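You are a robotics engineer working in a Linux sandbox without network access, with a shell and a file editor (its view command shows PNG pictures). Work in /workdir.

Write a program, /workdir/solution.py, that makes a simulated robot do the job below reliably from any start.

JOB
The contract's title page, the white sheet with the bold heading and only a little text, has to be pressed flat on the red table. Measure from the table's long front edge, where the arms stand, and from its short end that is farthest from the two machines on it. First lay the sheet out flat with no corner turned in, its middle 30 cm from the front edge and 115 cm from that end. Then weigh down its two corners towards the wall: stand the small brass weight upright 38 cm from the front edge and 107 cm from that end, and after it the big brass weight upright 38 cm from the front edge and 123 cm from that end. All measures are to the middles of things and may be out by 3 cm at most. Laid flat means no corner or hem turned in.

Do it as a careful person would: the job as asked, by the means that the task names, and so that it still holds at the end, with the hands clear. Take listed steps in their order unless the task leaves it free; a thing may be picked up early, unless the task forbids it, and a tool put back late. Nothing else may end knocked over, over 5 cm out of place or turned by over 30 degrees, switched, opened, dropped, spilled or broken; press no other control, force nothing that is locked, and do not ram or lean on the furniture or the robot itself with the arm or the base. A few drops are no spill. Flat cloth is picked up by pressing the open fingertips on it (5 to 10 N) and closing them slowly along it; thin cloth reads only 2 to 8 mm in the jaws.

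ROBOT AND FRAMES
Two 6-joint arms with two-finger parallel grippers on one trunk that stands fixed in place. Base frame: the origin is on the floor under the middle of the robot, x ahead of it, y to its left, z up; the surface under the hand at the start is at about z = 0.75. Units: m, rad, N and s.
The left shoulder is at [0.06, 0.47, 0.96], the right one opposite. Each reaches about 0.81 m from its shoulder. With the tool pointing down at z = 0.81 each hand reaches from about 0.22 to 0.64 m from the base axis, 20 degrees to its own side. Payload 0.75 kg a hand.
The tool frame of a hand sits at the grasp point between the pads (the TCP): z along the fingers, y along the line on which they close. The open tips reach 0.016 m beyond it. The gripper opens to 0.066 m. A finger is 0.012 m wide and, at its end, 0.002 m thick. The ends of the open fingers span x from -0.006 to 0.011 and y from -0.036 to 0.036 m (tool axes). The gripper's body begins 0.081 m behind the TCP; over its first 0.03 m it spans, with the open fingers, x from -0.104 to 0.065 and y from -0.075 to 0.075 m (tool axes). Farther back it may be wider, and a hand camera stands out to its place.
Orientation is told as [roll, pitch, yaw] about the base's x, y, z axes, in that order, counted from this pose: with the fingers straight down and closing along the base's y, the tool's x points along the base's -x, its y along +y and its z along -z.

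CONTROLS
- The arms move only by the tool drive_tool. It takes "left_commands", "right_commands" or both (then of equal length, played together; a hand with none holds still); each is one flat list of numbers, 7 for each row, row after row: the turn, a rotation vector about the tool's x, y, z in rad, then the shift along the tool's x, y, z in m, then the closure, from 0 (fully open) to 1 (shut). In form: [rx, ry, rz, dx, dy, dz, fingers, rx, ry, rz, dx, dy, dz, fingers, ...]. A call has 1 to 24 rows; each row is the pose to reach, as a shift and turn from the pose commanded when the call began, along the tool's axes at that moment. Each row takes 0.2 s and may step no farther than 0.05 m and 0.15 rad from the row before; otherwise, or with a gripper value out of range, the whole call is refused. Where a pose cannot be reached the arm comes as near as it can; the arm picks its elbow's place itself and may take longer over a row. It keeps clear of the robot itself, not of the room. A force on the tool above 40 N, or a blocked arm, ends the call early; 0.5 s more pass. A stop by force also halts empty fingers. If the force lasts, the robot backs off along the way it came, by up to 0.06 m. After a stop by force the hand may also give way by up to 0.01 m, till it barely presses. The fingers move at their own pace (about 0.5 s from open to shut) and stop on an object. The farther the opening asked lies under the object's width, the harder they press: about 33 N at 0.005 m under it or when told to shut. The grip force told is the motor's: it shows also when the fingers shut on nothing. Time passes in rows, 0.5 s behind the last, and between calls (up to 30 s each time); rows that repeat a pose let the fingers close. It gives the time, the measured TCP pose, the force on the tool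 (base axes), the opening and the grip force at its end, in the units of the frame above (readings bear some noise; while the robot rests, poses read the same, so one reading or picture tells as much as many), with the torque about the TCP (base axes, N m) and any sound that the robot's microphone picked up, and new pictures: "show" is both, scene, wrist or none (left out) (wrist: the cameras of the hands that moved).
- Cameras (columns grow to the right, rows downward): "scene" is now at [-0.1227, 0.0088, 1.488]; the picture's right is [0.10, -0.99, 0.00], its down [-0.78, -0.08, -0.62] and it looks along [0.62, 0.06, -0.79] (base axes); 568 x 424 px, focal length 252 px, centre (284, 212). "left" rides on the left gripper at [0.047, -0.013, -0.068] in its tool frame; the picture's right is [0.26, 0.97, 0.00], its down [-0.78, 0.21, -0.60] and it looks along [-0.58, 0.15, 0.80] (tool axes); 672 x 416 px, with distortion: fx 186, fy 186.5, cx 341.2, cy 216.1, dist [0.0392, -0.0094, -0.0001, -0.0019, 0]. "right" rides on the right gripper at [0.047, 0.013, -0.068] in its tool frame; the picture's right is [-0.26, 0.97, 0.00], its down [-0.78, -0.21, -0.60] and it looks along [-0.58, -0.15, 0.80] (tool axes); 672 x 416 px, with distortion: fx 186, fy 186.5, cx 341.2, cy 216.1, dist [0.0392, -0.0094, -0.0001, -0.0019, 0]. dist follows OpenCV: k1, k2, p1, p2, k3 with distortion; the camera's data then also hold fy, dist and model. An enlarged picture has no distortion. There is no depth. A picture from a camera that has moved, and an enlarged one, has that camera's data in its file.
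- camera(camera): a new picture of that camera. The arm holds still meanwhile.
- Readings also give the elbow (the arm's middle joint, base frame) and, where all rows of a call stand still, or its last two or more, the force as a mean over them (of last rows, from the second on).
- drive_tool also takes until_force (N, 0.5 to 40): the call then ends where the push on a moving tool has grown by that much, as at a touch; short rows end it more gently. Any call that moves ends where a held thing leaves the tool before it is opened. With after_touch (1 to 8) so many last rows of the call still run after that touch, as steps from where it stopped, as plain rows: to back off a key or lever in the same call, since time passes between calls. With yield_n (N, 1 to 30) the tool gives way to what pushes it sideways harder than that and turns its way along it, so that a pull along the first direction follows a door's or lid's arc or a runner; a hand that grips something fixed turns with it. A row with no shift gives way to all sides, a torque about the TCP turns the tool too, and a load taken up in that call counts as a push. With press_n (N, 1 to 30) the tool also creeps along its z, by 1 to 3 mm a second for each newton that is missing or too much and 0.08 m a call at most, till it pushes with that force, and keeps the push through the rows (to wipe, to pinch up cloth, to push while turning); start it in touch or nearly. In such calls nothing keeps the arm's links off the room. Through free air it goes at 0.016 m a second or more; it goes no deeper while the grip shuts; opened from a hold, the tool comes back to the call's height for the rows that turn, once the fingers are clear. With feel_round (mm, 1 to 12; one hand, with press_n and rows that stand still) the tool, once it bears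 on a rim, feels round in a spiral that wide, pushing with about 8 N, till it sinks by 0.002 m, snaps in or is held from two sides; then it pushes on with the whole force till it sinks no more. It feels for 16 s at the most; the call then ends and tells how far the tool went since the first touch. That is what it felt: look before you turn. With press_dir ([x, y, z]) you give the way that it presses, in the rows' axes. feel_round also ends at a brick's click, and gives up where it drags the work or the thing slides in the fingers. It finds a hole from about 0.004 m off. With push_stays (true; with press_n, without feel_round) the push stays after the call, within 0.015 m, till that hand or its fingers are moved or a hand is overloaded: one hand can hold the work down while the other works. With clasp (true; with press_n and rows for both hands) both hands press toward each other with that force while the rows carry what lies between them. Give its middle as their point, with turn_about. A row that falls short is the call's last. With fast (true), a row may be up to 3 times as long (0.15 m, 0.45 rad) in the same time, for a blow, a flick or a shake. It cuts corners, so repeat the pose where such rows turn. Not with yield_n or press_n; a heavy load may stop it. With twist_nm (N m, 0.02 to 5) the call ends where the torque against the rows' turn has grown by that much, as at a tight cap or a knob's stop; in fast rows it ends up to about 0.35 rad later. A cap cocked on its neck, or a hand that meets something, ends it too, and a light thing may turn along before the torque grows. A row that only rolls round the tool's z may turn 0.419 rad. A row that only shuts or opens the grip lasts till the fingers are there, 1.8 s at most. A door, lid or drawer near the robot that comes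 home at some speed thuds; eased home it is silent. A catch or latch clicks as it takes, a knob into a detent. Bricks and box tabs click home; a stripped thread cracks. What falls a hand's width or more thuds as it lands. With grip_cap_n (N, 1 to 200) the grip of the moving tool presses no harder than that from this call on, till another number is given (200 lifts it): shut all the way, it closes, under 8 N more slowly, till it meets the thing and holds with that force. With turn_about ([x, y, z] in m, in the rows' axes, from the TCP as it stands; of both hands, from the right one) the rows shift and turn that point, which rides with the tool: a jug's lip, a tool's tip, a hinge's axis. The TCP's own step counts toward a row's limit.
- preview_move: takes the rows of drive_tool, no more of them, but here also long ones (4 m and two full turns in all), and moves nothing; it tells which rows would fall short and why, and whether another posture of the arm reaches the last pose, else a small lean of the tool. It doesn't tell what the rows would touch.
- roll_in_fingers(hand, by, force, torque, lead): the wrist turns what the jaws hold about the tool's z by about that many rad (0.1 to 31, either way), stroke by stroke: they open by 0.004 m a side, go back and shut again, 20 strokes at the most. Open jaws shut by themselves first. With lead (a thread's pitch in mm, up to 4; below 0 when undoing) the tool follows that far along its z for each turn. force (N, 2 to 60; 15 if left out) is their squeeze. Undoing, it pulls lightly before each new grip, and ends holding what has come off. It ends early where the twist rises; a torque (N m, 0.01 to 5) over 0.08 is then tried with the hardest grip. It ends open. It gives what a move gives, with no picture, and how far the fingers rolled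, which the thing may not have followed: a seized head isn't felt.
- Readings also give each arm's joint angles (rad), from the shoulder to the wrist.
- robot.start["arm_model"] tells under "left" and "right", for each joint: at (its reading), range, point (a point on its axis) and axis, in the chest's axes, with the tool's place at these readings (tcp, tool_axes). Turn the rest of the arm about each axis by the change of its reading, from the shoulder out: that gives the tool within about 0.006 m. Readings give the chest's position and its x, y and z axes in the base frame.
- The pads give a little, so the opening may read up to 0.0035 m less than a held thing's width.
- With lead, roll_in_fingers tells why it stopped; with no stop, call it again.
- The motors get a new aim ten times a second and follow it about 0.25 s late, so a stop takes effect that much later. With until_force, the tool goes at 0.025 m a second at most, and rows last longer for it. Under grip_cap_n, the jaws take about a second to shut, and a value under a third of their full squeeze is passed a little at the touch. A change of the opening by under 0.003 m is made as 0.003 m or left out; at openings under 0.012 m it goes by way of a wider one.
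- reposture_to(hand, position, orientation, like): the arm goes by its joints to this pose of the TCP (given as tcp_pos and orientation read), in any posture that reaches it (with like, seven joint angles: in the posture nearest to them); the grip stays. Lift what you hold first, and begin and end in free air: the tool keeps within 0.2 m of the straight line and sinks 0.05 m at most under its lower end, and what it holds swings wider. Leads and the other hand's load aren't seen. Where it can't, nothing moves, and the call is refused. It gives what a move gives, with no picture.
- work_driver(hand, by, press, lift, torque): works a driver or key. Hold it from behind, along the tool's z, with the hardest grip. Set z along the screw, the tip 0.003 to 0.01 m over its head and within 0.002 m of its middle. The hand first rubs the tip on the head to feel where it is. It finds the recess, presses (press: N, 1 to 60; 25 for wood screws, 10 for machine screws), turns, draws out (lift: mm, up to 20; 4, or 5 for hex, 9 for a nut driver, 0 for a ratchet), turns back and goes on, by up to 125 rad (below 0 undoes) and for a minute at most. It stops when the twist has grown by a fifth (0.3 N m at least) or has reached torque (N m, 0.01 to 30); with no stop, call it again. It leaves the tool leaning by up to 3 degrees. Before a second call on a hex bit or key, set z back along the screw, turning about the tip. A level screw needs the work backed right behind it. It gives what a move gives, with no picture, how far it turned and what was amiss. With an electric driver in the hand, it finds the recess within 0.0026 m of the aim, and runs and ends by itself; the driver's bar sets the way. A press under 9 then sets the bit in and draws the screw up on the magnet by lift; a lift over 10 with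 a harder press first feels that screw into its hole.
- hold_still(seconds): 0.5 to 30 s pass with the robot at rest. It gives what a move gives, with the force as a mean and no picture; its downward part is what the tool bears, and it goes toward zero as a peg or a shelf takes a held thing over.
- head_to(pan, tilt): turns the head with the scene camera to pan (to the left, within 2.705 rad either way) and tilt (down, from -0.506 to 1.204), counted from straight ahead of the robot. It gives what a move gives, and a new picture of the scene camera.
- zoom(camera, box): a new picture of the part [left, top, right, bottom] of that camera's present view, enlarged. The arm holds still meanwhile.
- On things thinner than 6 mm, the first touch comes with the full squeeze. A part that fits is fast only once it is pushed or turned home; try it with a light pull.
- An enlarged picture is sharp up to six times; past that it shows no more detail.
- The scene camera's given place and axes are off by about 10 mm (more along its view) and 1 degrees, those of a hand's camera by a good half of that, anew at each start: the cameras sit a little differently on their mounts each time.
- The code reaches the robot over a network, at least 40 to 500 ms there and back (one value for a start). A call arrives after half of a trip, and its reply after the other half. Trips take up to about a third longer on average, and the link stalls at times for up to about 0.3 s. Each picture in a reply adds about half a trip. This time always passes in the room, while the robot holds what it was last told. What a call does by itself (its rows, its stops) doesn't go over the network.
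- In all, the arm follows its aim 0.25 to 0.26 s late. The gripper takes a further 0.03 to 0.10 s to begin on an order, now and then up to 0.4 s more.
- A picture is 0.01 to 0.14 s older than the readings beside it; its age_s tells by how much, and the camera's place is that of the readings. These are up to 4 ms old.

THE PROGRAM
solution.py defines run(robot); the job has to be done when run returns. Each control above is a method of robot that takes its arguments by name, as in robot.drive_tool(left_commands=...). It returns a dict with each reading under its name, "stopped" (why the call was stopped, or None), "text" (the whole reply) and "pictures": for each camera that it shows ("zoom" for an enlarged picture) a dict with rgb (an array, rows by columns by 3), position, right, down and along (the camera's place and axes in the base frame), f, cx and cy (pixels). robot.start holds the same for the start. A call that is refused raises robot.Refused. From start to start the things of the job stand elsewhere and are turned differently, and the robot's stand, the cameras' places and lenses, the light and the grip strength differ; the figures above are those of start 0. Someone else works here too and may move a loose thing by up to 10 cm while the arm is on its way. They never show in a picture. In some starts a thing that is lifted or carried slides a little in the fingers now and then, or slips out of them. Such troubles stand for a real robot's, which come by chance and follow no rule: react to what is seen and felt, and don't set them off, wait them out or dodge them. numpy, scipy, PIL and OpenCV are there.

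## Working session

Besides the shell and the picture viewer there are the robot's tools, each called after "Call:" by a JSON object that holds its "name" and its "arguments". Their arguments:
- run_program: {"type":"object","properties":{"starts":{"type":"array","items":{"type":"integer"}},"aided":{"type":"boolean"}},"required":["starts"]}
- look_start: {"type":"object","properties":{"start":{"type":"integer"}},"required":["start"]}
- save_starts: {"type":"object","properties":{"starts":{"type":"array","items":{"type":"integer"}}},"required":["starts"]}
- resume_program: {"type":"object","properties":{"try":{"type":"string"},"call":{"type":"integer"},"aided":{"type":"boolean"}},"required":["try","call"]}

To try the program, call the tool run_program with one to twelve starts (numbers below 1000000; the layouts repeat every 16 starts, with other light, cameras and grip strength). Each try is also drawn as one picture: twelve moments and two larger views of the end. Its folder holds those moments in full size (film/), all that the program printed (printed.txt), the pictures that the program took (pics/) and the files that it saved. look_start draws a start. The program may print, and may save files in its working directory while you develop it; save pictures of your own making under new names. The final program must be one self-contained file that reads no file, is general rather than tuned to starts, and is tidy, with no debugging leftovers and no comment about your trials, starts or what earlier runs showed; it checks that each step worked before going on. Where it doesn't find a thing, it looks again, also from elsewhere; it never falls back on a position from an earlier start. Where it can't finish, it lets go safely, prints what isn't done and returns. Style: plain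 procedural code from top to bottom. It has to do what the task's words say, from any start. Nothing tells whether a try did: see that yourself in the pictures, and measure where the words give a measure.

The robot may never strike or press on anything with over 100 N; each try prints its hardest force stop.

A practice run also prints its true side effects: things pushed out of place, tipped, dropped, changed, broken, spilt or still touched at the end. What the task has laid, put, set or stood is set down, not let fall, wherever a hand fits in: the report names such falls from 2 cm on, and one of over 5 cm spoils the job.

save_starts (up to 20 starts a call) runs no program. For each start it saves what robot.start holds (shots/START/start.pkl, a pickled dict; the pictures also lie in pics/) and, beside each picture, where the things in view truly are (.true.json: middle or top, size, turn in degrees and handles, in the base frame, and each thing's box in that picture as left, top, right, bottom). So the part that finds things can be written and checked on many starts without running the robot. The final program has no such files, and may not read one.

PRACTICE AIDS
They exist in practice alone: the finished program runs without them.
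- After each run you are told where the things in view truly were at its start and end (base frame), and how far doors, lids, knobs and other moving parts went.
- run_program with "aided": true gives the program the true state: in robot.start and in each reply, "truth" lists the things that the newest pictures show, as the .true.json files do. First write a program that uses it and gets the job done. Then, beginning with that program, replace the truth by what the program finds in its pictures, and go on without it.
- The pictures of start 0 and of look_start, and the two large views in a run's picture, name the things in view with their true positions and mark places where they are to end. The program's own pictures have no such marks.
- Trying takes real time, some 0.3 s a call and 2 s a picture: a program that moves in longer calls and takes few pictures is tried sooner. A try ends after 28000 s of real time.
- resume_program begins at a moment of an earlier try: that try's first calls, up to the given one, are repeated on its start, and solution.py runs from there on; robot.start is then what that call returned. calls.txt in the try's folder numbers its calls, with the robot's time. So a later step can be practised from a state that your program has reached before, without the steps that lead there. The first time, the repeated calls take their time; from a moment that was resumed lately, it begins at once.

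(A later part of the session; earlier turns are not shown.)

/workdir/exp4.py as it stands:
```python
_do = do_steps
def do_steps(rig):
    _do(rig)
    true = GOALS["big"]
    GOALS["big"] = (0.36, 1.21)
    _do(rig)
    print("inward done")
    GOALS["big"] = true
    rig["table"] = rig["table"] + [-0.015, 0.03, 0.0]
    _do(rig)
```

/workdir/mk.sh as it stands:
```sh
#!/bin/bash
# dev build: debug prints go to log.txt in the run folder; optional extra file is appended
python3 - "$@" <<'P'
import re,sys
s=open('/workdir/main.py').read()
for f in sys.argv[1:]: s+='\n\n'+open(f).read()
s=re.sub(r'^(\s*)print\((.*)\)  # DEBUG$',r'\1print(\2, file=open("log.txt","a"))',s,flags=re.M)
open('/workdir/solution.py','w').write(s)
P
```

```bash
cd /workdir && sed -n 450,900p main.py
```

```text
                return place
    return None


def spot_with_hands(rig, name):
    for hand, place in LOOKOUTS:
        for within in (0.17, 0.06):
            if place is not None:
                travel_to(rig, hand, at_height(place, TRAVEL_Z - 0.03), orientation(heading_at(hand, place), 0.0))
                place = look_down_at_weight(rig, hand, name, place, within, HAND_VIEW_WHOLE)
        park(rig, hand)
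        if place is not None:
            return place
    return None


def find_weight(rig, name):
    """Look for a weight with the head's camera, then with those of the hands, and note where it stands."""
    for spot in (spot_with_head, spot_with_hands):
        place = spot(rig, name)
        if place is not None:
            rig["weights"][name] = place
            return
    raise RuntimeError(f"the {name} weight is not to be seen standing on the table")


# ---------------------------------------------------------------- moving the arms

def tcp(rig, hand):
    return np.array(rig["reply"][hand + "_tcp_pos"])


def read_orientation(reply, hand):
    return Rotation.from_euler("xyz", reply[hand + "_orientation"]) * Rotation.from_euler("y", np.pi)


def orientation(heading, lean):
    """The fingers pointing down and, by lean, forward along the heading; the hand's camera on their far side."""
    return Rotation.from_euler("ZYX", [heading, -lean, np.pi])


def bearing(hand, place):
    return np.arctan2(*(place[:2] - SHOULDERS[hand][:2])[::-1])


def heading_at(hand, place):
    """Nearly along the arm but clear of the wrist's end stop; close to the robot's deck, square to that."""
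    heading = bearing(hand, place) + 0.3 * SIDE[hand]
    return 0.0 if place[0] < NEAR_DECK_X and heading * SIDE[hand] < 0 else heading


def lean_to_reach(hand, name, place, heading, most=MOST_LEAN):
    """The least lean, up to most, that brings the wrist within easy reach for this load; infinite if too far."""
    for lean in np.linspace(0.0, most, 30):
        reach = distance(place[:2] - WRIST_TO_TCP * np.sin(lean) * turn2(heading)[:, 0], SHOULDERS[hand])
        if reach <= EASY_REACH[name]:
            break
    return lean if reach <= FULL_REACH else np.inf


def drive(rig, hand, shift, aim=None, step=0.03, hold=0, **options):
    """Shift the commanded pose (base axes) and turn it to aim. Tells whether the move ran to its end."""
    turn = np.zeros(3) if aim is None else (rig["aim"][hand].inv() * aim).as_rotvec()
    count = int(np.ceil(max(np.linalg.norm(shift) / step, np.linalg.norm(turn) / 0.12, 1)))
    for done in range(0, count, 24 - hold):
        parts = np.arange(1, min(24 - hold, count - done) + 1) / count
        whole = np.append(turn, rig["aim"][hand].inv().apply(shift))
        rows = [[*(whole * part), rig["grip"][hand]] for part in [*parts, *[parts[-1]] * hold]]
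        rig["reply"] = reply = rig["robot"].drive_tool(**{hand + "_commands": np.ravel(rows).tolist()}, **options)
        rig["aim"][hand] = rig["aim"][hand] * Rotation.from_rotvec(turn * parts[-1])
        print("     ", hand, reply["time_s"], np.round(shift, 3), reply[hand + "_tcp_pos"], reply[hand + "_orientation"], reply[hand + "_force"], reply[hand + "_width"], options.get("press_n", ""))  # DEBUG
        if reply["stopped"] or "out of reach" in reply["text"]:
            print("   !!", reply["stopped"], [l for l in reply["text"].split("\n") if "reach" in l])  # DEBUG
            rig["aim"][hand] = read_orientation(reply, hand)
            return False
    return True


def move_to(rig, hand, position, aim=None, step=0.03, within=np.inf):
    """Drive the TCP to a position, and again while the soft joints leave it farther off than within."""
    for _ in range(4):
        if not drive(rig, hand, position - tcp(rig, hand), aim, step):
            return False
        miss = tcp(rig, hand) - position
        if miss[2] > 0.005 and rig["reply"][hand + "_force"][2] > BLOCKED_FORCE:
            print("   !! blocked")  # DEBUG
            return False
        if np.linalg.norm(miss) < within:
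            break
    return True


def set_grip(rig, hand, closure):
    rig["grip"][hand] = closure
    drive(rig, hand, np.zeros(3), hold=3)
    return rig["reply"][hand + "_width"]


def press_down(rig, hand, force, shift=np.zeros(3), aim=None, hold=0):
    down = rig["aim"][hand].inv().apply(-UP).tolist()
    return drive(rig, hand, shift, aim, step=0.006, hold=hold, press_n=force, press_dir=down)


def lift_off(rig, hand, height, elbow_helps=True):
    """Raise the hand by one joint at a time, so that the joints' friction can't drag it along the table: by the
    shoulder, and by the elbow, which also takes it outward, where the load is too much for the shoulder."""
    top = tcp(rig, hand)[2] + height
    for joint in ["shoulder"] * 2 + ["elbow"] * 3 * elbow_helps:
        arm = tcp(rig, hand) - (SHOULDERS[hand] if joint == "shoulder" else rig["reply"][hand + "_elbow"])
        axis = np.cross(arm - WRIST_TO_TCP * rig["aim"][hand].apply(UP), UP)
        angle = (top - tcp(rig, hand)[2]) / np.linalg.norm(arm[:2])
        swing = Rotation.from_rotvec(axis / np.linalg.norm(axis) * angle)
        drive(rig, hand, swing.apply(arm) - arm, swing * rig["aim"][hand], step=0.006)
        if tcp(rig, hand)[2] > top - 0.2 * height:
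            return


def travel_to(rig, hand, position, aim):
    """Go up out of the things on the table, across, and down to a position."""
    here = tcp(rig, hand)
    if here[2] < TRAVEL_Z - 0.03:
        back = -rig["aim"][hand].apply(UP)
        drive(rig, hand, back * (TRAVEL_Z - here[2]) / back[2], step=0.02)
    if position[2] < TRAVEL_Z:
        back = -aim.apply(UP)
        if not move_to(rig, hand, position + back * (TRAVEL_Z - position[2]) / back[2], aim, step=0.04):
            return False
    return move_to(rig, hand, position, aim, step=0.02 if position[2] < TRAVEL_Z else 0.04)


def park(rig, hand):
    if np.linalg.norm(tcp(rig, hand) - PARKED[hand]) > 0.04:
        travel_to(rig, hand, PARKED[hand], orientation(bearing(hand, PARKED[hand]) + 0.4 * SIDE[hand], 0.0))


def turn_hand_round(rig, hand, position):
    """From the start pose to one with the camera on the far side, turning the way that the wrist allows."""
    halfway = (tcp(rig, hand) + position) / 2
    move_to(rig, hand, halfway, orientation(SIDE[hand] * np.pi / 2, 0.0))
    move_to(rig, hand, position, orientation(bearing(hand, position) + 0.4 * SIDE[hand], 0.0))


# ---------------------------------------------------------------- seeing where the hands are

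def calibrate_hand(rig, hand):
    """Find a hand camera's mount error from the open fingertips' corners, which shutting the fingers uncovers."""
    set_grip(rig, hand, NEARLY_SHUT)
    shut = hand_picture(rig, hand, HAND_VIEW_MIDDLE)
    set_grip(rig, hand, OPEN)
    opened = hand_picture(rig, hand, HAND_VIEW_MIDDLE)
    with_tips, without = (cv2.GaussianBlur(np.float32(one["rgb"][..., 0]), (0, 0), 1) + 1 for one in (opened, shut))
    fingers = np.uint8(without * np.median((with_tips / without)[:100]) - with_tips > 20)
    pixels = np.argwhere(cv2.morphologyEx(fingers, cv2.MORPH_OPEN, np.ones((5, 5))))[:, ::-1] + 0.5

    tool = read_orientation(rig["reply"], hand)
    corners = tcp(rig, hand) + tool.apply(TIP_CORNERS)
    beyond = corners + tool.apply(0.001 * np.sign(TIP_CORNERS) * [1, -1, 1])
    seen = []
    for expected, ahead in project(corrected(opened, np.zeros(6)), np.stack([corners, beyond], 1)):
        near = pixels[distance(pixels, expected) < 85]
        if len(near) == 0:
            return False
        seen.append(near[(near @ (ahead - expected)).argmax()])
    spread = np.array([0.01, 0.01, 0.01, 0.005, 0.005, 0.007])
    fix = least_squares(lambda fix: np.append(project(corrected(opened, fix), corners) - seen, fix / spread),
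                        np.zeros(6), x_scale=0.01).x
    print("   hand calibration", hand, fix.round(4), np.linalg.norm(fix / spread).round(1))  # DEBUG
    if np.linalg.norm(fix / spread) > 5:
        return False
    rig["fix"][hand] = fix
    return True


def reading_error(rig, hand, sheet):
    """How far the TCP reads from where it truly is, by the sheet's outline in the hand's camera; zero if unclear."""
    picture = hand_picture(rig, hand, HAND_VIEW_WHOLE)
    mount, spread = rig["fix"][hand], np.repeat([0.06, 0.015], 3)
    pose = np.zeros(6)
    for reach in (0.04, 0.04, 0.01):
        pixels, sides = sheet_edges(corrected(picture, mount + pose), sheet, reach)
        pose = least_squares(lambda pose: np.append(
            edge_misses(corrected(picture, mount + pose), sheet, pixels, sides) / 0.001, pose / spread),
            pose, loss="soft_l1", x_scale=0.01).x
    read, true = corrected(picture, mount), corrected(picture, mount + pose)
    error = tcp(rig, hand) - true["position"] - (tcp(rig, hand) - read["position"]) @ read["axes"].T @ true["axes"]
    print("   reading error", error.round(4), pose.round(3), np.bincount(sides, minlength=4))  # DEBUG
    return error * [1, 1, 0] if len(sides) >= 15 and np.linalg.norm(error) < 0.03 else np.zeros(3)


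# ---------------------------------------------------------------- the weights

def holds(rig, hand, name):
    return abs(rig["reply"][hand + "_width"] - DIAMETERS[name]) < 0.005


def outline_in_fingers(rig, hand):
    """The pixels that the weight between the fingers covers in the hand's camera."""
    picture = rig["robot"].camera(camera=hand)["pictures"][hand]
    middle = {"rgb": picture["rgb"][120:320, 260:420]}
    outline = np.zeros(middle["rgb"].shape[:2], np.uint8)
    for patch in brass_patches(middle)[0][:1]:
        cv2.fillConvexPoly(outline, cv2.convexHull(np.int32(np.argwhere(patch)[:, ::-1])), 1)
    return outline > 0


def grasp(rig, hand, name, place, lean):
    """Steer the open fingers round the weight by the hand's camera and shut them. Tells whether they hold it."""
    rig["grip"][hand] = OPEN
    if not travel_to(rig, hand, at_height(place, GRIP_Z[name] + 0.07), orientation(heading_at(hand, place), lean)):
        return False
    for height in (0.045, 0.045, 0.015, 0.0):
        place = look_down_at_weight(rig, hand, name, place, 0.04, HAND_VIEW_MIDDLE)
        print("   hand sees", height, None if place is None else (place - tcp(rig, hand)[:2]).round(4))  # DEBUG
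        if place is None or not move_to(rig, hand, at_height(place, GRIP_Z[name] + height), step=0.01, within=0.004):
            return False
    print("   last", tcp(rig, hand))  # DEBUG
    set_grip(rig, hand, SHUT)
    return holds(rig, hand, name)


def route_through(stops, obstacle):
    """Places a short step apart along the stops, with a detour after the first where the obstacle is in the way."""
    routes = []
    for detour in [[]] + [[obstacle + 0.1 * turn2(angle)[:, 0]] for angle in (0.0, 0.8, -0.8, 1.5, -1.5)]:
        route = [stops[0]]
        for stop in [*detour, *stops[1:]]:
            route.extend(np.linspace(route[-1], stop, int(np.ceil(distance(route[-1], stop) / 0.03)) + 1)[1:])
        routes.append(np.array(route))
    return max(routes, key=lambda route: min(distance(route, obstacle).min(), 0.065))


def carry(rig, hand, name, route, lean):
    """Take the held weight low over the table along the route, as long as it sits in the fingers as gripped."""
    as_gripped = outline_in_fingers(rig, hand)

    def sits_fast():
        outline = outline_in_fingers(rig, hand)
        print("   iou", round(np.sum(outline & as_gripped) / max(1, np.sum(outline | as_gripped)), 2), as_gripped.sum(), tcp(rig, hand), rig["reply"][hand + "_width"])  # DEBUG
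        return holds(rig, hand, name) and np.sum(outline & as_gripped) >= 0.66 * np.sum(outline | as_gripped)

    height = tcp(rig, hand)[2] + CARRY_HEIGHT
    outward = distance(route[-1], SHOULDERS[hand]) > distance(route[0], SHOULDERS[hand]) + 0.01
    lift_off(rig, hand, CARRY_HEIGHT, elbow_helps=outward)
    for place in route[1:]:
        position = at_height(place, min(height, tcp(rig, hand)[2] + 0.006))
        if not (sits_fast() and move_to(rig, hand, position, orientation(heading_at(hand, place), lean), step=0.008)):
            return False
    return sits_fast()


def put_down(rig, hand):
    """Stand what the fingers still hold on the table, let go and take the hand away."""
    if rig["grip"][hand] == SHUT:
        if rig["reply"][hand + "_width"] > 0.004:
            press_down(rig, hand, 5, hold=18)
            drive(rig, hand, 0.003 * UP)
        set_grip(rig, hand, OPEN)
        lift_off(rig, hand, 0.05)
    park(rig, hand)


def lean_for(hand, name, places):
    """The lean with which one grasp reaches all these places; infinite if the table or the deck leaves no room."""
    most = MOST_LEAN_NEAR_DECK if min(place[0] for place in places) < NEAR_DECK_X else MOST_LEAN
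    return max(lean_to_reach(hand, name, place, heading_at(hand, place), most) for place in places)


def other_weight(rig, name):
    return rig["weights"]["big" if name == "small" else "small"]


def move_weight(rig, hand, name, stops):
    place = rig["weights"][name]
    lean = lean_for(hand, name, [place, *stops])
    print("move", name, hand, place.round(4), np.round(stops, 4).tolist(), "lean", round(lean, 2))  # DEBUG
    if grasp(rig, hand, name, place, lean):
        gripped_at = tcp(rig, hand)
        route = route_through([place, *stops], other_weight(rig, name)) + gripped_at[:2] - place
        if carry(rig, hand, name, route, lean):
            drive(rig, hand, min(0.0, gripped_at[2] + 0.012 - tcp(rig, hand)[2]) * UP, step=0.005)
            rig["weights"][name] = stops[-1]
    put_down(rig, hand)


def move_aside(rig, name, sheets, towards):
    """Stand a weight near the table's front, clear of the sheet and the other weight, where the left hand can
    later take it to its goal."""
    place = rig["weights"][name]
    strip = from_frame(rig["table"], grid(np.arange(0.07, 0.18, 0.02), np.arange(-1.7, -1.1, 0.02)).reshape(-1, 2))
    for spot in sorted(strip, key=lambda spot: distance(spot, towards)):
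        hand = min(SIDE, key=lambda hand: lean_for(hand, name, [place, spot]))
        if (gap_to_sheets(spot, sheets) > 0.06 and distance(spot, other_weight(rig, name)) > 0.1
                and lean_for(hand, name, [place, spot]) < np.inf and goes_in_one_grasp(rig, name, spot)):
            return move_weight(rig, hand, name, [spot])
    raise RuntimeError(f"the {name} weight is out of reach")


def goes_in_one_grasp(rig, name, place):
    return place[1] > HANDOVER_Y and lean_for("left", name, [place, goal_of(rig, name)]) < np.inf


def work_on_weight(rig, name, sheet):
    """Take a weight to its goal, or to a spot beside the sheet where one grasp can't reach both ends."""
    place, goal = rig["weights"][name], goal_of(rig, name)
    if goes_in_one_grasp(rig, name, place):
        run_up = [] if distance(place, goal) < 0.15 else [from_frame(goal, [-0.12, 0.0])]
        move_weight(rig, "left", name, [*run_up, goal[:2]])
    else:
        move_aside(rig, name, [sheet], goal)


# ---------------------------------------------------------------- the sheet

def slide_path(sheet, target):
    """The sheet's poses on the circular arc that takes it to the target."""
    turn, chord = sheet_turn(sheet, target), target[:2] - sheet[:2]
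    return [np.append(sheet[:2] + turn2(turn * (part - 1) / 2) @ chord * part
                      * np.sinc(turn * part / 2 / np.pi) / np.sinc(turn / 2 / np.pi), sheet[2] + turn * part)
            for part in np.linspace(0, 1, int(np.ceil(sheet_error(sheet, target) / 0.04)) + 1)]


def towing_spot(sheet, target):
    """Where on the sheet to tow it: ahead of its middle, and so far aside that the table's friction turns it."""
    turn, chord = sheet_turn(sheet, target), target[:2] - sheet[:2]
    aside = -SHEET_GYRATION ** 2 * turn / max(np.linalg.norm(chord), 1e-4)
    direction = np.arctan2(chord[1], chord[0]) - turn / 2 + np.arcsin(np.clip(aside / TOWING_RADIUS, -0.95, 0.95))
    return TOWING_RADIUS * turn2(direction - sheet[2])[:, 0]


def slide_sheet(rig, sheet, target):
    """One stroke: press the shut fingertips on the sheet and tow it towards the target while it keeps to its path."""
    path, spot = slide_path(sheet, target), towing_spot(sheet, target)
    tips = [from_frame(pose, spot) for pose in path]
    turns = [pose[2] - sheet[2] for pose in path]
    heading = max(bearing("left", tip) + 0.3 - turn for tip, turn in zip(tips, turns))
    lean = max(lean_to_reach("left", "sheet", tip, heading + turn) for tip, turn in zip(tips, turns))
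    if lean == np.inf:
        raise RuntimeError("the sheet is out of reach")
    aims = [orientation(heading + turn, lean) for turn in turns]
    tcps = np.array([at_height(tip) - TIP_LENGTH * aim.apply(UP) for tip, aim in zip(tips, aims)])
    print("   stroke spot", spot.round(3), "target", target.round(3), "heading", round(heading, 2), "lean", round(lean, 2))  # DEBUG

    rig["grip"]["left"] = OPEN
    if not travel_to(rig, "left", tcps[0] + 0.07 * UP, aims[0]):
        return
    tcps += reading_error(rig, "left", sheet)
    rig["grip"]["left"] = NEARLY_SHUT
    if not (move_to(rig, "left", tcps[0] + 0.015 * UP, step=0.01, within=0.003) and press_down(rig, "left", 7, hold=14)):
        return
    tcps += tcp(rig, "left") - tcps[0]
    for pose, position, aim in zip(path, [*tcps[1:], tcps[-1]], [*aims[1:], aims[-1]]):
        if not (lies_along(rig, pose) and press_down(rig, "left", 7, (position - tcp(rig, "left")) * [1, 1, 0], aim)):
            break
    lift_off(rig, "left", 0.04)


def work_on_sheet(rig, sheet):
    """Slide the sheet to a stop short of its goal, or from near there onto it; a weight in the way is moved first."""
    goal = goal_of(rig, "sheet")
    stopover = np.append(from_frame(goal, [-0.01, 0.04]), goal[2])
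    near = distance(sheet, goal) < 0.06 and abs(sheet_turn(sheet, goal)) < 0.25
    target = goal if near and lies_flat(rig, sheet) else stopover
    swept = slide_path(sheet, target) + [goal]
    gaps = {name: gap_to_sheets(place, swept) - DIAMETERS[name] / 2 for name, place in rig["weights"].items()}
    nearest = min(gaps, key=gaps.get)
    print("   gaps", np.round(list(gaps.values()), 3))  # DEBUG
    if gaps[nearest] < 0.015:
        move_aside(rig, nearest, swept, rig["weights"][nearest])
    else:
        slide_sheet(rig, sheet, target)
        park(rig, "left")


# ---------------------------------------------------------------- the job

def survey(rig):
    """Turn the hands round, calibrate the three cameras and measure the table."""
    for hand, spot in [("left", PARKED["left"]), ("right", np.array([0.42, -0.17, 1.0]))]:
        turn_hand_round(rig, hand, spot)
        for _ in range(3):
            if calibrate_hand(rig, hand):
                break
            drive(rig, hand, np.array([0.02, 0.0, -0.02]))
    if not any(calibrate_head(rig, find_sheet(rig)) for _ in range(3)):
        raise RuntimeError("the head camera could not be calibrated on the sheet")
    rig["table"] = measure_table(rig)
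    print("table", rig["table"].round(4))  # DEBUG
    park(rig, "right")


def in_place(rig, name, sheet, tolerance):
    """Whether the sheet lies flat at its goal, or a weight stands at its goal on the sheet."""
    goal = goal_of(rig, name)
    if name != "sheet":
        place = rig["weights"][name]
        return distance(place, goal) < tolerance and gap_to_sheets(place, [sheet]) < -0.008
    weighted = any(gap_to_sheets(place, [sheet]) < 0 for place in rig["weights"].values())
    error = distance(sheet, goal) if weighted else sheet_error(sheet, goal)
    has_room = all(gap_to_sheets(goal_of(rig, weight)[:2], [sheet]) < -0.01 for weight in DIAMETERS)
    return error < tolerance and has_room and lies_flat(rig, sheet)


def do_steps(rig):
    """Look afresh, work on the first step that isn't done, and so on until all three hold."""
    tolerances = dict(WANTED_ERRORS)
    worked_on = None
    for _ in range(45):
        sheet = find_sheet(rig)
        for name in DIAMETERS:
            find_weight(rig, name)
        print("look", rig["reply"]["time_s"], "sheet", (sheet - goal_of(rig, "sheet")).round(3), *[f"{name} {(place - goal_of(rig, name)[:2]).round(3)}" for name, place in rig["weights"].items()])  # DEBUG
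        rig["undone"] = [name for name in GOALS if not in_place(rig, name, sheet, tolerances[name])]
        if not rig["undone"] and worked_on == "big":
            return
        worked_on = rig["undone"][0] if rig["undone"] else "big"
        for name in list(GOALS)[:list(GOALS).index(worked_on)]:
            tolerances[name] = ACCEPTED_ERROR
        tolerances[worked_on] = min(tolerances[worked_on] + 0.001, ACCEPTED_ERROR)
        if worked_on == "sheet":
            work_on_sheet(rig, sheet)
        else:
            work_on_weight(rig, worked_on, sheet)
    raise RuntimeError("the things would not stay at their places")


def run(robot):
    rig = {"robot": robot, "reply": robot.start, "gaze": None, "wide": None, "table": None,
           "weights": {}, "undone": list(GOALS),
           "aim": {hand: read_orientation(robot.start, hand) for hand in SIDE},
           "grip": {hand: OPEN for hand in SIDE},
           "fix": {camera: np.zeros(6) for camera in ("scene", "left", "right")}}
    try:
        survey(rig)
        do_steps(rig)
        print("Done: the title page lies at its place under both weights.")
    except (RuntimeError, robot.Refused) as trouble:
        print(f"Gave up: {trouble}. Not done: {', '.join(STEPS[name] for name in rig['undone']) or 'the last check'}.")
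        for hand in SIDE:
            put_down(rig, hand)
```

```bash
cd /workdir && sed -i 's/\["elbow"\] \* 3 \* elbow_helps/["elbow"] * (3 if elbow_helps else 0)/' main.py && grep -n "elbow_helps" main.py && ./mk.sh exp4.py && python3 -c "import solution; print('ok')" && cat lg.sh
```

```text
553:def lift_off(rig, hand, height, elbow_helps=True):
557:    for joint in ["shoulder"] * 2 + ["elbow"] * (3 if elbow_helps else 0):
692:    lift_off(rig, hand, CARRY_HEIGHT, elbow_helps=outward)
ok
#!/bin/bash
for r in "$@"; do echo "== $r"; grep -v '^      ' runs/$r/log.txt | grep -v -e '   fit ' -e '   ink' -e support -e 'calibration' -e 'hand sees 0.0[14]5 \[' -e '   last' -e 'reading error' -e 'corners red' -e gaps | awk '/   iou/{printf "%s ", $2; f=1; next} f{print ""; f=0} {print}'; cat runs/$r/printed.txt; done
```

Call:
{"name": "run_program", "arguments": {"starts": [45,46,33]}}

```text
start 45: the program ran to its end; ended at 828 s after 760 calls; force stops 6, the hardest at 40 N; side effects: none; picture: runs/025_start45/film.png
truly, at the start (base frame, m): title contract sheet middle [0.41, 0.34, 0.75], its own corners [[0.59, 0.317, 0.75], [0.492, 0.502, 0.75], [0.23, 0.363, 0.75], [0.328, 0.178, 0.75]], 100% lying open; hundred gram weight middle [0.354, 0.056, 0.767], turned -16.0 degrees; half kilo weight middle [0.338, -0.16, 0.779], turned -40.0 degrees; plain toilet roll middle [0.6, -0.04, 0.799], turned -150.0 degrees; plain toilet roll middle [0.59, -0.16, 0.799], turned 0.0 degrees; plain toilet roll middle [0.72, -0.045, 0.799], turned -80.0 degrees; plain toilet roll middle [0.71, -0.17, 0.799], turned 70.0 degrees
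truly, at the end (base frame, m): title contract sheet middle [0.523, 0.203, 0.75], its own corners [[0.671, 0.097, 0.75], [0.672, 0.307, 0.75], [0.375, 0.309, 0.75], [0.374, 0.099, 0.75]], 100% lying open; hundred gram weight middle [0.604, 0.272, 0.767], turned 46.0 degrees; half kilo weight middle [0.601, 0.118, 0.779], turned -16.0 degrees; middle contract sheet middle [0.506, 0.687, 0.751], its own corners [[0.47, 0.509, 0.751], [0.662, 0.594, 0.751], [0.542, 0.865, 0.75], [0.35, 0.78, 0.75]], 100% lying open; last contract sheet middle [0.512, 0.69, 0.75], its own corners [[0.505, 0.508, 0.75], [0.681, 0.623, 0.75], [0.519, 0.872, 0.75], [0.343, 0.757, 0.75]], 100% lying open; roll wrapper crank middle [0.646, -0.575, 0.923], turned to 0.0 degrees (shut 0.0, open 360.0); tissue strip middle [0.77, 0.465, 0.75], its own corners [[0.622, 0.411, 0.75], [0.922, 0.421, 0.75], [0.918, 0.519, 0.75], [0.618, 0.509, 0.75]], 100% lying open; wrapped toilet roll middle [0.85, 0.34, 0.799], turned -40.0 degrees; roll wrapper turntable middle [0.69, -0.39, 0.807], turned to 0.0 degrees (shut 0.0, open 360.0); banded twin pack middle [0.63, -0.725, 0.799], turned 0.0 degrees
truly, parts that move: roll wrapper turntable turns from 0 (shut) to 360 (open) degrees: 0 at the start, 0 to 0 on the way, 0 at the end; roll wrapper crank turns from 0 (shut) to 360 (open) degrees: 0 at the start, 0 to 0 on the way, 0 at the end
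inward done
Done: the title page lies at its place under both weights.

start 46: the program ran to its end; ended at 1266 s after 980 calls; force stops 8, the hardest at 40 N; side effects: none; picture: runs/025_start46/film.png
truly, at the start (base frame, m): title contract sheet middle [0.36, 0.29, 0.75], its own corners [[0.54, 0.267, 0.75], [0.442, 0.452, 0.75], [0.18, 0.313, 0.75], [0.278, 0.128, 0.75]], 100% lying open; hundred gram weight middle [0.274, -0.033, 0.767], turned -129.0 degrees; half kilo weight middle [0.249, -0.332, 0.779], turned -72.0 degrees; plain toilet roll middle [0.55, -0.09, 0.799], turned -150.0 degrees; plain toilet roll middle [0.54, -0.21, 0.799], turned 0.0 degrees; plain toilet roll middle [0.67, -0.095, 0.799], turned -80.0 degrees; plain toilet roll middle [0.66, -0.22, 0.799], turned 70.0 degrees
truly, at the end (base frame, m): title contract sheet middle [0.472, 0.146, 0.75], its own corners [[0.623, 0.044, 0.75], [0.618, 0.254, 0.75], [0.321, 0.247, 0.75], [0.326, 0.037, 0.75]], 100% lying open; hundred gram weight middle [0.559, 0.229, 0.767], turned -144.0 degrees; half kilo weight middle [0.556, 0.071, 0.779], turned -21.0 degrees; last contract sheet middle [0.462, 0.64, 0.75], its own corners [[0.455, 0.458, 0.75], [0.631, 0.573, 0.75], [0.469, 0.822, 0.75], [0.293, 0.707, 0.75]], 100% lying open; middle contract sheet middle [0.456, 0.637, 0.751], its own corners [[0.42, 0.459, 0.751], [0.612, 0.544, 0.751], [0.492, 0.815, 0.75], [0.3, 0.73, 0.75]], 100% lying open; roll wrapper crank middle [0.596, -0.625, 0.923], turned to 0.0 degrees (shut 0.0, open 360.0); tissue strip middle [0.72, 0.415, 0.75], its own corners [[0.572, 0.361, 0.75], [0.872, 0.371, 0.75], [0.868, 0.469, 0.75], [0.568, 0.459, 0.75]], 100% lying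 open; roll wrapper turntable middle [0.64, -0.44, 0.807], turned to 0.0 degrees (shut 0.0, open 360.0); rucksack middle [0.685, 0.906, 0.967], turned 4.0 degrees; wrapped toilet roll middle [0.8, 0.29, 0.799], turned -40.0 degrees; plain toilet roll middle [0.54, -0.21, 0.799], turned 0.0 degrees; banded twin pack middle [0.58, -0.775, 0.799], turned 0.0 degrees
truly, parts that move: roll wrapper turntable turns from 0 (shut) to 360 (open) degrees: 0 at the start, 0 to 0 on the way, 0 at the end; roll wrapper crank turns from 0 (shut) to 360 (open) degrees: 0 at the start, 0 to 0 on the way, 0 at the end
inward done
Done: the title page lies at its place under both weights.

start 33: the program ran to its end; ended at 859 s after 674 calls; force stops 2, the hardest at 40 N; side effects: none; picture: runs/025_start33/film.png
truly, at the start (base frame, m): title contract sheet middle [0.36, 0.34, 0.75], its own corners [[0.54, 0.317, 0.75], [0.442, 0.502, 0.75], [0.18, 0.363, 0.75], [0.278, 0.178, 0.75]], 100% lying open; hundred gram weight middle [0.243, 0.135, 0.767], turned 146.0 degrees; half kilo weight middle [0.229, -0.312, 0.779], turned -17.0 degrees; plain toilet roll middle [0.55, -0.04, 0.799], turned -150.0 degrees; plain toilet roll middle [0.54, -0.16, 0.799], turned 0.0 degrees; plain toilet roll middle [0.67, -0.045, 0.799], turned -80.0 degrees; plain toilet roll middle [0.66, -0.17, 0.799], turned 70.0 degrees; tissue strip middle [0.72, 0.465, 0.75], its own corners [[0.572, 0.411, 0.75], [0.872, 0.421, 0.75], [0.868, 0.519, 0.75], [0.568, 0.509, 0.75]], 100% lying open; wrapped toilet roll middle [0.8, 0.34, 0.799], turned -40.0 degrees; wrapped toilet roll middle [0.8, 0.22, 0.799], turned -65.0 degrees; middle contract sheet middle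 [0.456, 0.687, 0.751], its own corners [[0.42, 0.509, 0.751], [0.612, 0.594, 0.751], [0.492, 0.865, 0.75], [0.3, 0.78, 0.75]], 100% lying open; last contract sheet middle [0.462, 0.69, 0.75], its own corners [[0.455, 0.508, 0.75], [0.631, 0.623, 0.75], [0.469, 0.872, 0.75], [0.293, 0.757, 0.75]], 100% lying open
truly, at the end (base frame, m): title contract sheet middle [0.475, 0.201, 0.75], its own corners [[0.625, 0.098, 0.75], [0.623, 0.308, 0.75], [0.326, 0.304, 0.75], [0.328, 0.095, 0.75]], 100% lying open; hundred gram weight middle [0.555, 0.273, 0.767], turned 143.0 degrees; half kilo weight middle [0.556, 0.117, 0.779], turned 44.0 degrees; roll wrapper crank middle [0.596, -0.575, 0.923], turned to 0.0 degrees (shut 0.0, open 360.0); middle contract sheet middle [0.456, 0.687, 0.751], its own corners [[0.42, 0.509, 0.751], [0.612, 0.594, 0.751], [0.492, 0.865, 0.75], [0.3, 0.78, 0.75]], 100% lying open; last contract sheet middle [0.462, 0.69, 0.75], its own corners [[0.455, 0.508, 0.75], [0.631, 0.623, 0.75], [0.469, 0.872, 0.75], [0.293, 0.757, 0.75]], 100% lying open; tissue strip middle [0.72, 0.465, 0.75], its own corners [[0.572, 0.411, 0.75], [0.872, 0.421, 0.75], [0.868, 0.519, 0.75], [0.568, 0.509, 0.75]], 100% lying open; wrapped toilet roll middle [0.8, 0.34, 0.799], turned -40.0 degrees; roll wrapper turntable middle [0.64, -0.39, 0.807], turned to 0.0 degrees (shut 0.0, open 360.0); banded twin pack middle [0.58, -0.725, 0.799], turned 0.0 degrees; rucksack middle [0.685, 0.956, 0.967], turned 4.0 degrees; wrapped toilet roll middle [0.8, 0.22, 0.799], turned -65.0 degrees
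truly, parts that move: roll wrapper turntable turns from 0 (shut) to 360 (open) degrees: 0 at the start, 0 to 0 on the way, 0 at the end; roll wrapper crank turns from 0 (shut) to 360 (open) degrees: 0 at the start, 0 to 0 on the way, 0 at the end
inward done
Done: the title page lies at its place under both weights.
```

```bash
cd /workdir && ./lg.sh 025_start45 025_start46 025_start33 | grep -v "under hand" | cut -c1-220
```

```text
== 025_start45
table [ 2.391e-01  1.319e+00 -1.000e-04]
look 45.7 sheet [-0.129  0.171  0.488] small [-0.266 -0.193] big [-0.28  -0.249]
   stroke spot [ 0.059 -0.051] target [ 0.529  0.209 -0.   ] heading 0.25 lean 0.36
look 84.0 sheet [-0.009  0.036 -0.014] small [-0.265 -0.193] big [-0.281 -0.249]
   stroke spot [ 0.015 -0.077] target [ 0.539  0.169 -0.   ] heading -0.32 lean 0.41
look 109.6 sheet [ 0.003 -0.004 -0.003] small [-0.264 -0.193] big [-0.281 -0.249]
move small left [0.3549 0.0559] [[0.499, 0.249], [0.619, 0.249]] lean 0.28
   hand sees 0.0 [-0.0014 -0.0002]
0.94 0.93 0.85 0.86 0.86 0.85 0.84 0.83 0.82 0.81 0.79 0.79 0.82 0.83 
look 171.4 sheet [ 0.003 -0.004 -0.004] small [ 0.001 -0.009] big [-0.28  -0.249]
move big right [ 0.3389 -0.1603] [[0.409, -0.001]] lean 0.48
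   hand sees 0.045 None
look 182.9 sheet [ 0.003 -0.004 -0.003] small [ 0.001 -0.008] big [-0.224 -0.208]
move big right [ 0.3951 -0.1191] [[0.409, -0.001]] lean 0.48
   hand sees 0.0 [ 0.0003 -0.0004]
0.99 0.99 0.99 0.99 0.98 
look 228.6 sheet [ 0.003 -0.004 -0.003] small [ 0.    -0.007] big [-0.208 -0.085]
move big left [0.4105 0.0041] [[0.499, 0.089], [0.619, 0.089]] lean 0.74
   hand sees 0.0 [-0.0006  0.0015]
0.29 
look 269.9 sheet [ 0.003 -0.004 -0.003] small [ 0.001 -0.008] big [-0.202 -0.099]
move big left [ 0.4171 -0.0097] [[0.499, 0.089], [0.619, 0.089]] lean 0.74
   hand sees 0.0 [0.0003 0.0006]
0.99 0.99 0.99 0.98 0.98 0.9 0.91 0.91 0.91 0.9 
look 326.3 sheet [ 0.003 -0.004 -0.004] small [ 0.    -0.007] big [-0.004 -0.002]
look 326.3 sheet [ 0.003 -0.004 -0.004] small [ 0.001 -0.008] big [ 0.016 -0.023]
move big left [0.6153 0.086 ] [[0.599, 0.109]] lean 0.74
   hand sees 0.0 [-0.0014  0.0006]
1.0 
   !! stopped in row 2 (left hand): the force on the tool passed its limit at 40 N (the readings are from after the stop); the commanded pose is now the measured one []
look 367.2 sheet [ 0.003 -0.004 -0.004] small [-0.001 -0.009] big [ 0.019 -0.025]
move big left [0.6183 0.084 ] [[0.599, 0.109]] lean 0.74
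   hand sees 0.0 [ 0.0008 -0.0002]
1.0 
   !! stopped in row 3 (left hand): the force on the tool passed its limit at 40 N (the readings are from after the stop); the commanded pose is now the measured one []
look 407.3 sheet [ 0.003 -0.004 -0.004] small [ 0.    -0.007] big [ 0.024 -0.029]
move big left [0.6227 0.0804] [[0.599, 0.109]] lean 0.74
   hand sees 0.0 [-0.0024 -0.    ]
1.0 
   !! stopped in row 3 (left hand): the force on the tool passed its limit at 40 N (the readings are from after the stop); the commanded pose is now the measured one []
look 446.6 sheet [ 0.003 -0.004 -0.004] small [ 0.    -0.009] big [ 0.024 -0.032]
move big left [0.6227 0.0765] [[0.599, 0.109]] lean 0.74
   hand sees 0.0 [-0.001  0.002]
0.99 
   !! stopped in row 3 (left hand): the force on the tool passed its limit at 40 N (the readings are from after the stop); the commanded pose is now the measured one []
look 489.3 sheet [ 0.003 -0.005 -0.002] small [ 0.001 -0.008] big [ 0.028 -0.034]
move big left [0.6267 0.0752] [[0.599, 0.109]] lean 0.74
   hand sees 0.0 [-0.002   0.0002]
   !! stopped in row 5 (left hand): the force on the tool passed its limit at 40 N (the readings are from after the stop); the commanded pose is now the measured one []
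1.0 0.99 0.98 
look 537.0 sheet [ 0.003 -0.002 -0.008] small [ 0.001 -0.006] big [0.008 0.002]
look 537.0 sheet [ 0.018 -0.032 -0.008] small [ 0.015 -0.035] big [ 0.003 -0.008]
move big left [0.6073 0.1114] [[0.394, -0.011]] lean 0.74
   hand sees 0.0 [-0.0011  0.0022]
0.99 0.99 
   !! stopped in row 3 (left hand): the force on the tool passed its limit at 40 N (the readings are from after the stop); the commanded pose is now the measured one []
look 581.1 sheet [ 0.018 -0.032 -0.01 ] small [ 0.016 -0.036] big [-0.019 -0.024]
move small left [0.6201 0.2426] [[0.314, 0.229]] lean 0.2
   hand sees 0.0 [-0.0021  0.0016]
0.97 0.95 0.96 0.93 0.93 0.94 0.94 0.95 0.94 0.92 0.84 0.84 
look 639.2 sheet [ 0.018 -0.032 -0.01 ] small [-0.282 -0.051] big [-0.019 -0.024]
move big left [0.585 0.095] [[0.394, -0.011]] lean 0.74
   hand sees 0.0 [-0.0018  0.0004]
0.99 0.98 0.97 0.97 0.98 0.98 0.98 0.68 0.68 
look 692.3 sheet [ 0.018 -0.032 -0.01 ] small [-0.283 -0.052] big [-0.204 -0.133]
   stroke spot [-0.036  0.069] target [ 0.524  0.199 -0.   ] heading -0.15 lean 0.0
look 715.5 sheet [-0.002  0.004 -0.007] small [-0.281 -0.051] big [-0.204 -0.133]
move small left [0.3228 0.228 ] [[0.484, 0.279], [0.604, 0.279]] lean 0.15
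   hand sees 0.0 [-0.0006  0.0001]
0.94 0.85 0.82 0.81 0.78 0.78 0.78 0.76 0.77 0.82 0.83 
look 768.4 sheet [-0.002  0.004 -0.007] small [ 0.    -0.006] big [-0.204 -0.133]
move big left [ 0.3996 -0.0138] [[0.484, 0.119], [0.604, 0.119]] lean 0.74
   hand sees 0.0 [-0.0003  0.0011]
0.99 0.99 0.8 0.8 0.8 0.8 0.8 0.8 0.8 0.8 0.79 
look 826.3 sheet [-0.002  0.004 -0.007] small [-0.    -0.007] big [-0.005 -0.001]
inward done
Done: the title page lies at its place under both weights.
== 025_start46
table [0.1877 1.271  0.0013]
look 51.7 sheet [-0.13   0.17   0.487] small [-0.296 -0.233] big [-0.32  -0.372]
   stroke spot [ 0.059 -0.051] target [0.479 0.161 0.001] heading 0.14 lean 0.28
look 82.4 sheet [-0.087  0.132  0.414] small [-0.295 -0.233] big [-0.32  -0.372]
   stroke spot [ 0.063 -0.046] target [0.479 0.161 0.001] heading 0.08 lean 0.28
look 111.0 sheet [-0.051  0.089  0.353] small [-0.294 -0.233] big [-0.32  -0.372]
   stroke spot [ 0.075 -0.021] target [0.479 0.161 0.001] heading 0.06 lean 0.26
look 139.7 sheet [-0.026  0.055  0.292] small [-0.296 -0.233] big [-0.32  -0.372]
   stroke spot [0.074 0.025] target [0.479 0.161 0.001] heading 0.07 lean 0.1
look 170.9 sheet [-0.007  0.036  0.048] small [-0.295 -0.233] big [-0.32  -0.372]
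   stroke spot [ 0.026 -0.073] target [0.489 0.121 0.001] heading -0.4 lean 0.41
look 203.9 sheet [-0.001 -0.006  0.013] small [-0.296 -0.233] big [-0.32  -0.372]
move small left [ 0.2731 -0.0316] [[0.4491, 0.2013], [0.5691, 0.2015]] lean 0.14
   hand sees 0.045 None
look 222.7 sheet [-0.001 -0.006  0.013] small [-0.303 -0.307] big [-0.32  -0.372]
move small right [ 0.2659 -0.1057] [[0.2793, 0.0711]] lean 0.2
   hand sees 0.0 [-0.0002  0.0005]
0.97 0.97 0.97 0.97 0.96 0.96 0.96 
look 279.0 sheet [-0.001 -0.006  0.013] small [-0.29  -0.126] big [-0.32  -0.372]
move small left [0.2794 0.0752] [[0.4491, 0.2013], [0.5691, 0.2015]] lean 0.14
   hand sees 0.0 [-0.0017 -0.0001]
0.97 0.96 0.89 0.82 0.85 0.83 0.81 0.81 0.81 0.83 0.88 0.89 0.89 
look 346.7 sheet [-0.001 -0.006  0.013] small [ 0.006 -0.004] big [-0.32  -0.372]
move big right [ 0.2491 -0.3307] [[0.3595, -0.0688]] lean 0.01
   hand sees 0.0 [-0.0024  0.0009]
0.98 0.98 0.99 0.99 0.99 0.98 0.99 0.97 0.97 0.98 0.96 
look 408.3 sheet [-0.001 -0.006  0.013] small [ 0.005 -0.003] big [-0.21  -0.102]
move big left [ 0.3593 -0.0608] [[0.4493, 0.0413], [0.5693, 0.0415]] lean 0.74
   hand sees 0.0 [-0.0021 -0.0013]
0.99 0.98 0.98 0.98 0.97 0.96 0.97 0.96 0.96 0.96 
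look 473.6 sheet [ 0.    -0.008  0.024] small [ 0.006 -0.005] big [0.001 0.   ]
look 473.6 sheet [ 0.    -0.008  0.024] small [ 0.005 -0.005] big [ 0.021 -0.019]
move big left [0.5702 0.0422] [[0.5493, 0.0615]] lean 0.74
   hand sees 0.0 [-0.0015 -0.0018]
0.99 
   !! stopped in row 3 (left hand): the force on the tool passed its limit at 40 N (the readings are from after the stop); the commanded pose is now the measured one []
look 522.1 sheet [ 0.    -0.008  0.024] small [ 0.005 -0.003] big [ 0.023 -0.022]
move big left [0.5722 0.0395] [[0.5493, 0.0615]] lean 0.74
   hand sees 0.0 [-0.0011 -0.0028]
0.99 
   !! stopped in row 3 (left hand): the force on the tool passed its limit at 40 N (the readings are from after the stop); the commanded pose is now the measured one []
look 568.0 sheet [ 0.    -0.008  0.024] small [ 0.005 -0.005] big [ 0.025 -0.024]
move big left [0.5741 0.0376] [[0.5493, 0.0615]] lean 0.74
   hand sees 0.0 [-0.0013 -0.0003]
0.98 
   !! stopped in row 2 (left hand): the force on the tool passed its limit at 40 N (the readings are from after the stop); the commanded pose is now the measured one []
look 619.2 sheet [ 0.    -0.008  0.023] small [ 0.005 -0.003] big [ 0.028 -0.026]
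move big left [0.5775 0.0359] [[0.5493, 0.0615]] lean 0.74
   hand sees 0.0 [-0.0008 -0.0028]
1.0 
   !! stopped in row 3 (left hand): the force on the tool passed its limit at 40 N (the readings are from after the stop); the commanded pose is now the measured one []
look 665.3 sheet [ 0.    -0.008  0.023] small [ 0.006 -0.004] big [ 0.031 -0.031]
move big left [0.5801 0.0304] [[0.5493, 0.0615]] lean 0.74
   hand sees 0.0 [-0.0021  0.0013]
0.99 
   !! stopped in row 3 (left hand): the force on the tool passed its limit at 40 N (the readings are from after the stop); the commanded pose is now the measured one []
look 715.0 sheet [ 0.    -0.008  0.023] small [ 0.005 -0.004] big [ 0.031 -0.033]
move big left [0.5806 0.0289] [[0.5493, 0.0615]] lean 0.74
   hand sees 0.0 [-0.0008 -0.0008]
0.99 
   !! stopped in row 2 (left hand): the force on the tool passed its limit at 40 N (the readings are from after the stop); the commanded pose is now the measured one []
look 765.3 sheet [ 0.    -0.008  0.023] small [ 0.006 -0.005] big [ 0.035 -0.035]
move big left [0.584  0.0269] [[0.5493, 0.0615]] lean 0.74
   hand sees 0.0 [-0.0007 -0.0003]
0.99 
   !! stopped in row 3 (left hand): the force on the tool passed its limit at 40 N (the readings are from after the stop); the commanded pose is now the measured one []
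look 817.2 sheet [ 0.    -0.008  0.023] small [ 0.005 -0.005] big [ 0.04  -0.036]
move big left [0.5891 0.0259] [[0.5493, 0.0615]] lean 0.74
   hand sees 0.0 [ 0.0006 -0.0021]
0.99 
   !! stopped in row 2 (left hand): the force on the tool passed its limit at 40 N (the readings are from after the stop); the commanded pose is now the measured one []
look 870.1 sheet [ 0.    -0.008  0.023] small [ 0.005 -0.004] big [ 0.044 -0.037]
move big left [0.5936 0.0249] [[0.5493, 0.0615]] lean 0.74
   hand sees 0.0 [-0.0003 -0.0018]
0.99 0.95 0.93 
look 920.4 sheet [-0.    -0.008  0.02 ] small [ 0.004 -0.005] big [ 0.005 -0.002]
look 920.4 sheet [ 0.015 -0.038  0.02 ] small [ 0.02  -0.035] big [ 0.    -0.012]
move big left [0.5546 0.0595] [[0.3445, -0.0588]] lean 0.74
   hand sees 0.0 [-0.0016 -0.0002]
1.0 0.99 0.98 0.98 0.97 0.97 0.97 0.97 0.97 0.97 
look 987.2 sheet [ 0.015 -0.038  0.02 ] small [ 0.02  -0.035] big [-0.204 -0.137]
move small left [0.5738 0.1965] [[0.2642, 0.1811]] lean 0.17
   hand sees 0.0 [-0.0008 -0.0002]
0.97 0.96 0.96 0.91 0.9 0.9 0.9 0.88 0.89 0.9 0.86 0.85 
look 1051.6 sheet [ 0.015 -0.038  0.021] small [-0.286 -0.052] big [-0.204 -0.137]
   stroke spot [-0.033  0.071] target [0.474 0.151 0.001] heading -0.26 lean 0.0
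look 1079.2 sheet [ 0.014 -0.024  0.051] small [-0.288 -0.052] big [-0.204 -0.137]
   stroke spot [-0.052  0.058] target [0.474 0.151 0.001] heading -0.27 lean 0.0
look 1104.9 sheet [0.01  0.002 0.126] small [-0.287 -0.052] big [-0.204 -0.137]
   stroke spot [-0.017 -0.076] target [0.474 0.151 0.001] heading -0.36 lean 0.15
look 1133.1 sheet [-0.005 -0.004  0.016] small [-0.288 -0.052] big [-0.204 -0.137]
move small left [0.2666 0.1793] [[0.4341, 0.2313], [0.5541, 0.2315]] lean 0.0
   hand sees 0.0 [-0.0005 -0.0002]
0.98 0.95 0.94 0.92 0.91 0.9 0.9 0.89 0.9 0.9 0.91 
look 1195.6 sheet [-0.003 -0.004  0.02 ] small [ 0.004 -0.001] big [-0.204 -0.137]
move big left [ 0.35   -0.0658] [[0.4343, 0.0713], [0.5543, 0.0715]] lean 0.74
   hand sees 0.0 [-0.0026  0.0003]
0.98 0.98 0.98 0.98 0.97 0.96 0.96 0.96 0.96 0.96 0.96 
look 1262.7 sheet [-0.003 -0.004  0.02 ] small [ 0.002 -0.002] big [0.    0.001]
inward done
Done: the title page lies at its place under both weights.
== 025_start33
table [1.880e-01 1.317e+00 3.000e-04]
look 52.7 sheet [-0.13   0.172  0.488] small [-0.326 -0.113] big [-0.341 -0.399]
   stroke spot [ 0.059 -0.051] target [0.478 0.207 0.   ] heading 0.21 lean 0.13
look 88.0 sheet [-0.054  0.096  0.305] small [-0.327 -0.113] big [-0.341 -0.399]
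   stroke spot [ 0.069 -0.036] target [0.478 0.207 0.   ] heading 0.06 lean 0.13
look 116.3 sheet [-0.039  0.073  0.332] small [-0.326 -0.113] big [-0.341 -0.399]
   stroke spot [0.076 0.017] target [0.478 0.207 0.   ] heading 0.17 lean 0.03
look 143.6 sheet [-0.011  0.043  0.209] small [-0.327 -0.113] big [-0.341 -0.399]
   stroke spot [ 0.056 -0.055] target [0.488 0.167 0.   ] heading -0.13 lean 0.28
look 173.1 sheet [-0.005  0.021  0.227] small [-0.326 -0.113] big [-0.341 -0.399]
   stroke spot [ 0.076 -0.017] target [0.488 0.167 0.   ] heading -0.04 lean 0.26
look 200.4 sheet [0.002 0.005 0.197] small [-0.327 -0.113] big [-0.341 -0.399]
   stroke spot [ 0.059 -0.051] target [0.488 0.167 0.   ] heading -0.13 lean 0.31
look 230.1 sheet [ 0.005 -0.004  0.156] small [-0.326 -0.113] big [-0.341 -0.399]
   stroke spot [-0.07  -0.035] target [0.488 0.167 0.   ] heading -0.3 lean 0.0
look 258.6 sheet [-0.002  0.002  0.022] small [-0.326 -0.113] big [-0.341 -0.399]
move small left [0.2422 0.1342] [[0.4484, 0.2471], [0.5684, 0.2471]] lean 0.03
   hand sees 0.0 [0.0009 0.0014]
0.95 0.96 0.91 0.81 0.78 0.79 0.76 0.71 0.71 0.71 0.73 0.76 0.76 0.76 
look 328.5 sheet [-0.002  0.002  0.023] small [ 0.    -0.005] big [-0.341 -0.399]
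move big right [ 0.2274 -0.3123] [[0.3584, -0.0029]] lean 0.2
   hand sees 0.0 [ 0.0024 -0.0017]
0.96 0.97 0.98 0.97 0.97 0.97 0.95 0.96 0.98 0.94 0.94 0.94 0.94 
look 396.2 sheet [-0.002  0.002  0.023] small [ 0.    -0.005] big [-0.205 -0.082]
move big left [0.3633 0.0055] [[0.4484, 0.0871], [0.5684, 0.0871]] lean 0.74
   hand sees 0.0 [0.0003 0.001 ]
0.99 0.97 0.96 0.95 0.94 0.94 0.94 0.93 0.91 0.9 
look 462.1 sheet [-0.002  0.002  0.023] small [ 0.    -0.005] big [0.    0.001]
look 462.1 sheet [-0.002  0.002  0.023] small [ 0.    -0.004] big [ 0.02  -0.019]
move big left [0.5688 0.0877] [[0.5484, 0.1071]] lean 0.74
   hand sees 0.0 [0.0006 0.0006]
   !! stopped in row 1 (left hand): the force on the tool passed its limit at 40 N (the readings are from after the stop); the commanded pose is now the measured one []
0.99 
   !! stopped in row 4 (left hand): the force on the tool passed its limit at 40 N (the readings are from after the stop); the commanded pose is now the measured one []
look 510.0 sheet [-0.002  0.002  0.023] small [ 0.001 -0.005] big [ 0.013 -0.014]
look 510.0 sheet [ 0.013 -0.028  0.023] small [ 0.015 -0.034] big [ 0.007 -0.024]
move small left [0.5682 0.2428] [[0.2634, 0.227]] lean 0.04
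   hand sees 0.0 [0.     0.0023]
0.97 0.96 0.95 0.91 0.88 0.87 0.88 0.91 0.92 0.92 0.88 0.82 
look 578.8 sheet [ 0.013 -0.028  0.023] small [-0.282 -0.055] big [ 0.007 -0.024]
move big left [0.5609 0.0931] [[0.3434, -0.0129]] lean 0.74
   hand sees 0.0 [ 0.0012 -0.0001]
0.99 0.92 0.92 0.92 0.92 0.91 0.9 0.9 0.9 0.89 
look 645.0 sheet [ 0.013 -0.028  0.024] small [-0.282 -0.054] big [-0.204 -0.139]
   stroke spot [-0.038  0.068] target [0.473 0.197 0.   ] heading -0.18 lean 0.0
look 675.0 sheet [0.    0.004 0.003] small [-0.281 -0.055] big [-0.204 -0.139]
move small left [0.2721 0.2226] [[0.4334, 0.2771], [0.5534, 0.2771]] lean 0.0
   hand sees 0.0 [-0.0005  0.0014]
0.54 
look 716.9 sheet [0.    0.004 0.003] small [-0.268 -0.073] big [-0.203 -0.14 ]
move small left [0.2852 0.2041] [[0.4334, 0.2771], [0.5534, 0.2771]] lean 0.0
   hand sees 0.0 [-0.0002  0.0027]
0.88 0.8 0.79 0.78 0.75 0.73 0.73 0.72 0.73 0.74 0.8 0.8 
look 780.7 sheet [0.    0.004 0.003] small [ 0.001 -0.006] big [-0.203 -0.139]
move big left [ 0.35  -0.022] [[0.4334, 0.1171], [0.5534, 0.1171]] lean 0.61
   hand sees 0.0 [-0.0007  0.0005]
0.98 0.98 0.98 0.97 0.97 0.96 0.95 0.95 0.95 0.95 0.95 0.96 
look 856.2 sheet [0.001 0.003 0.01 ] small [ 0.001 -0.006] big [ 0.001 -0.002]
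inward done
Done: the title page lies at its place under both weights.
```

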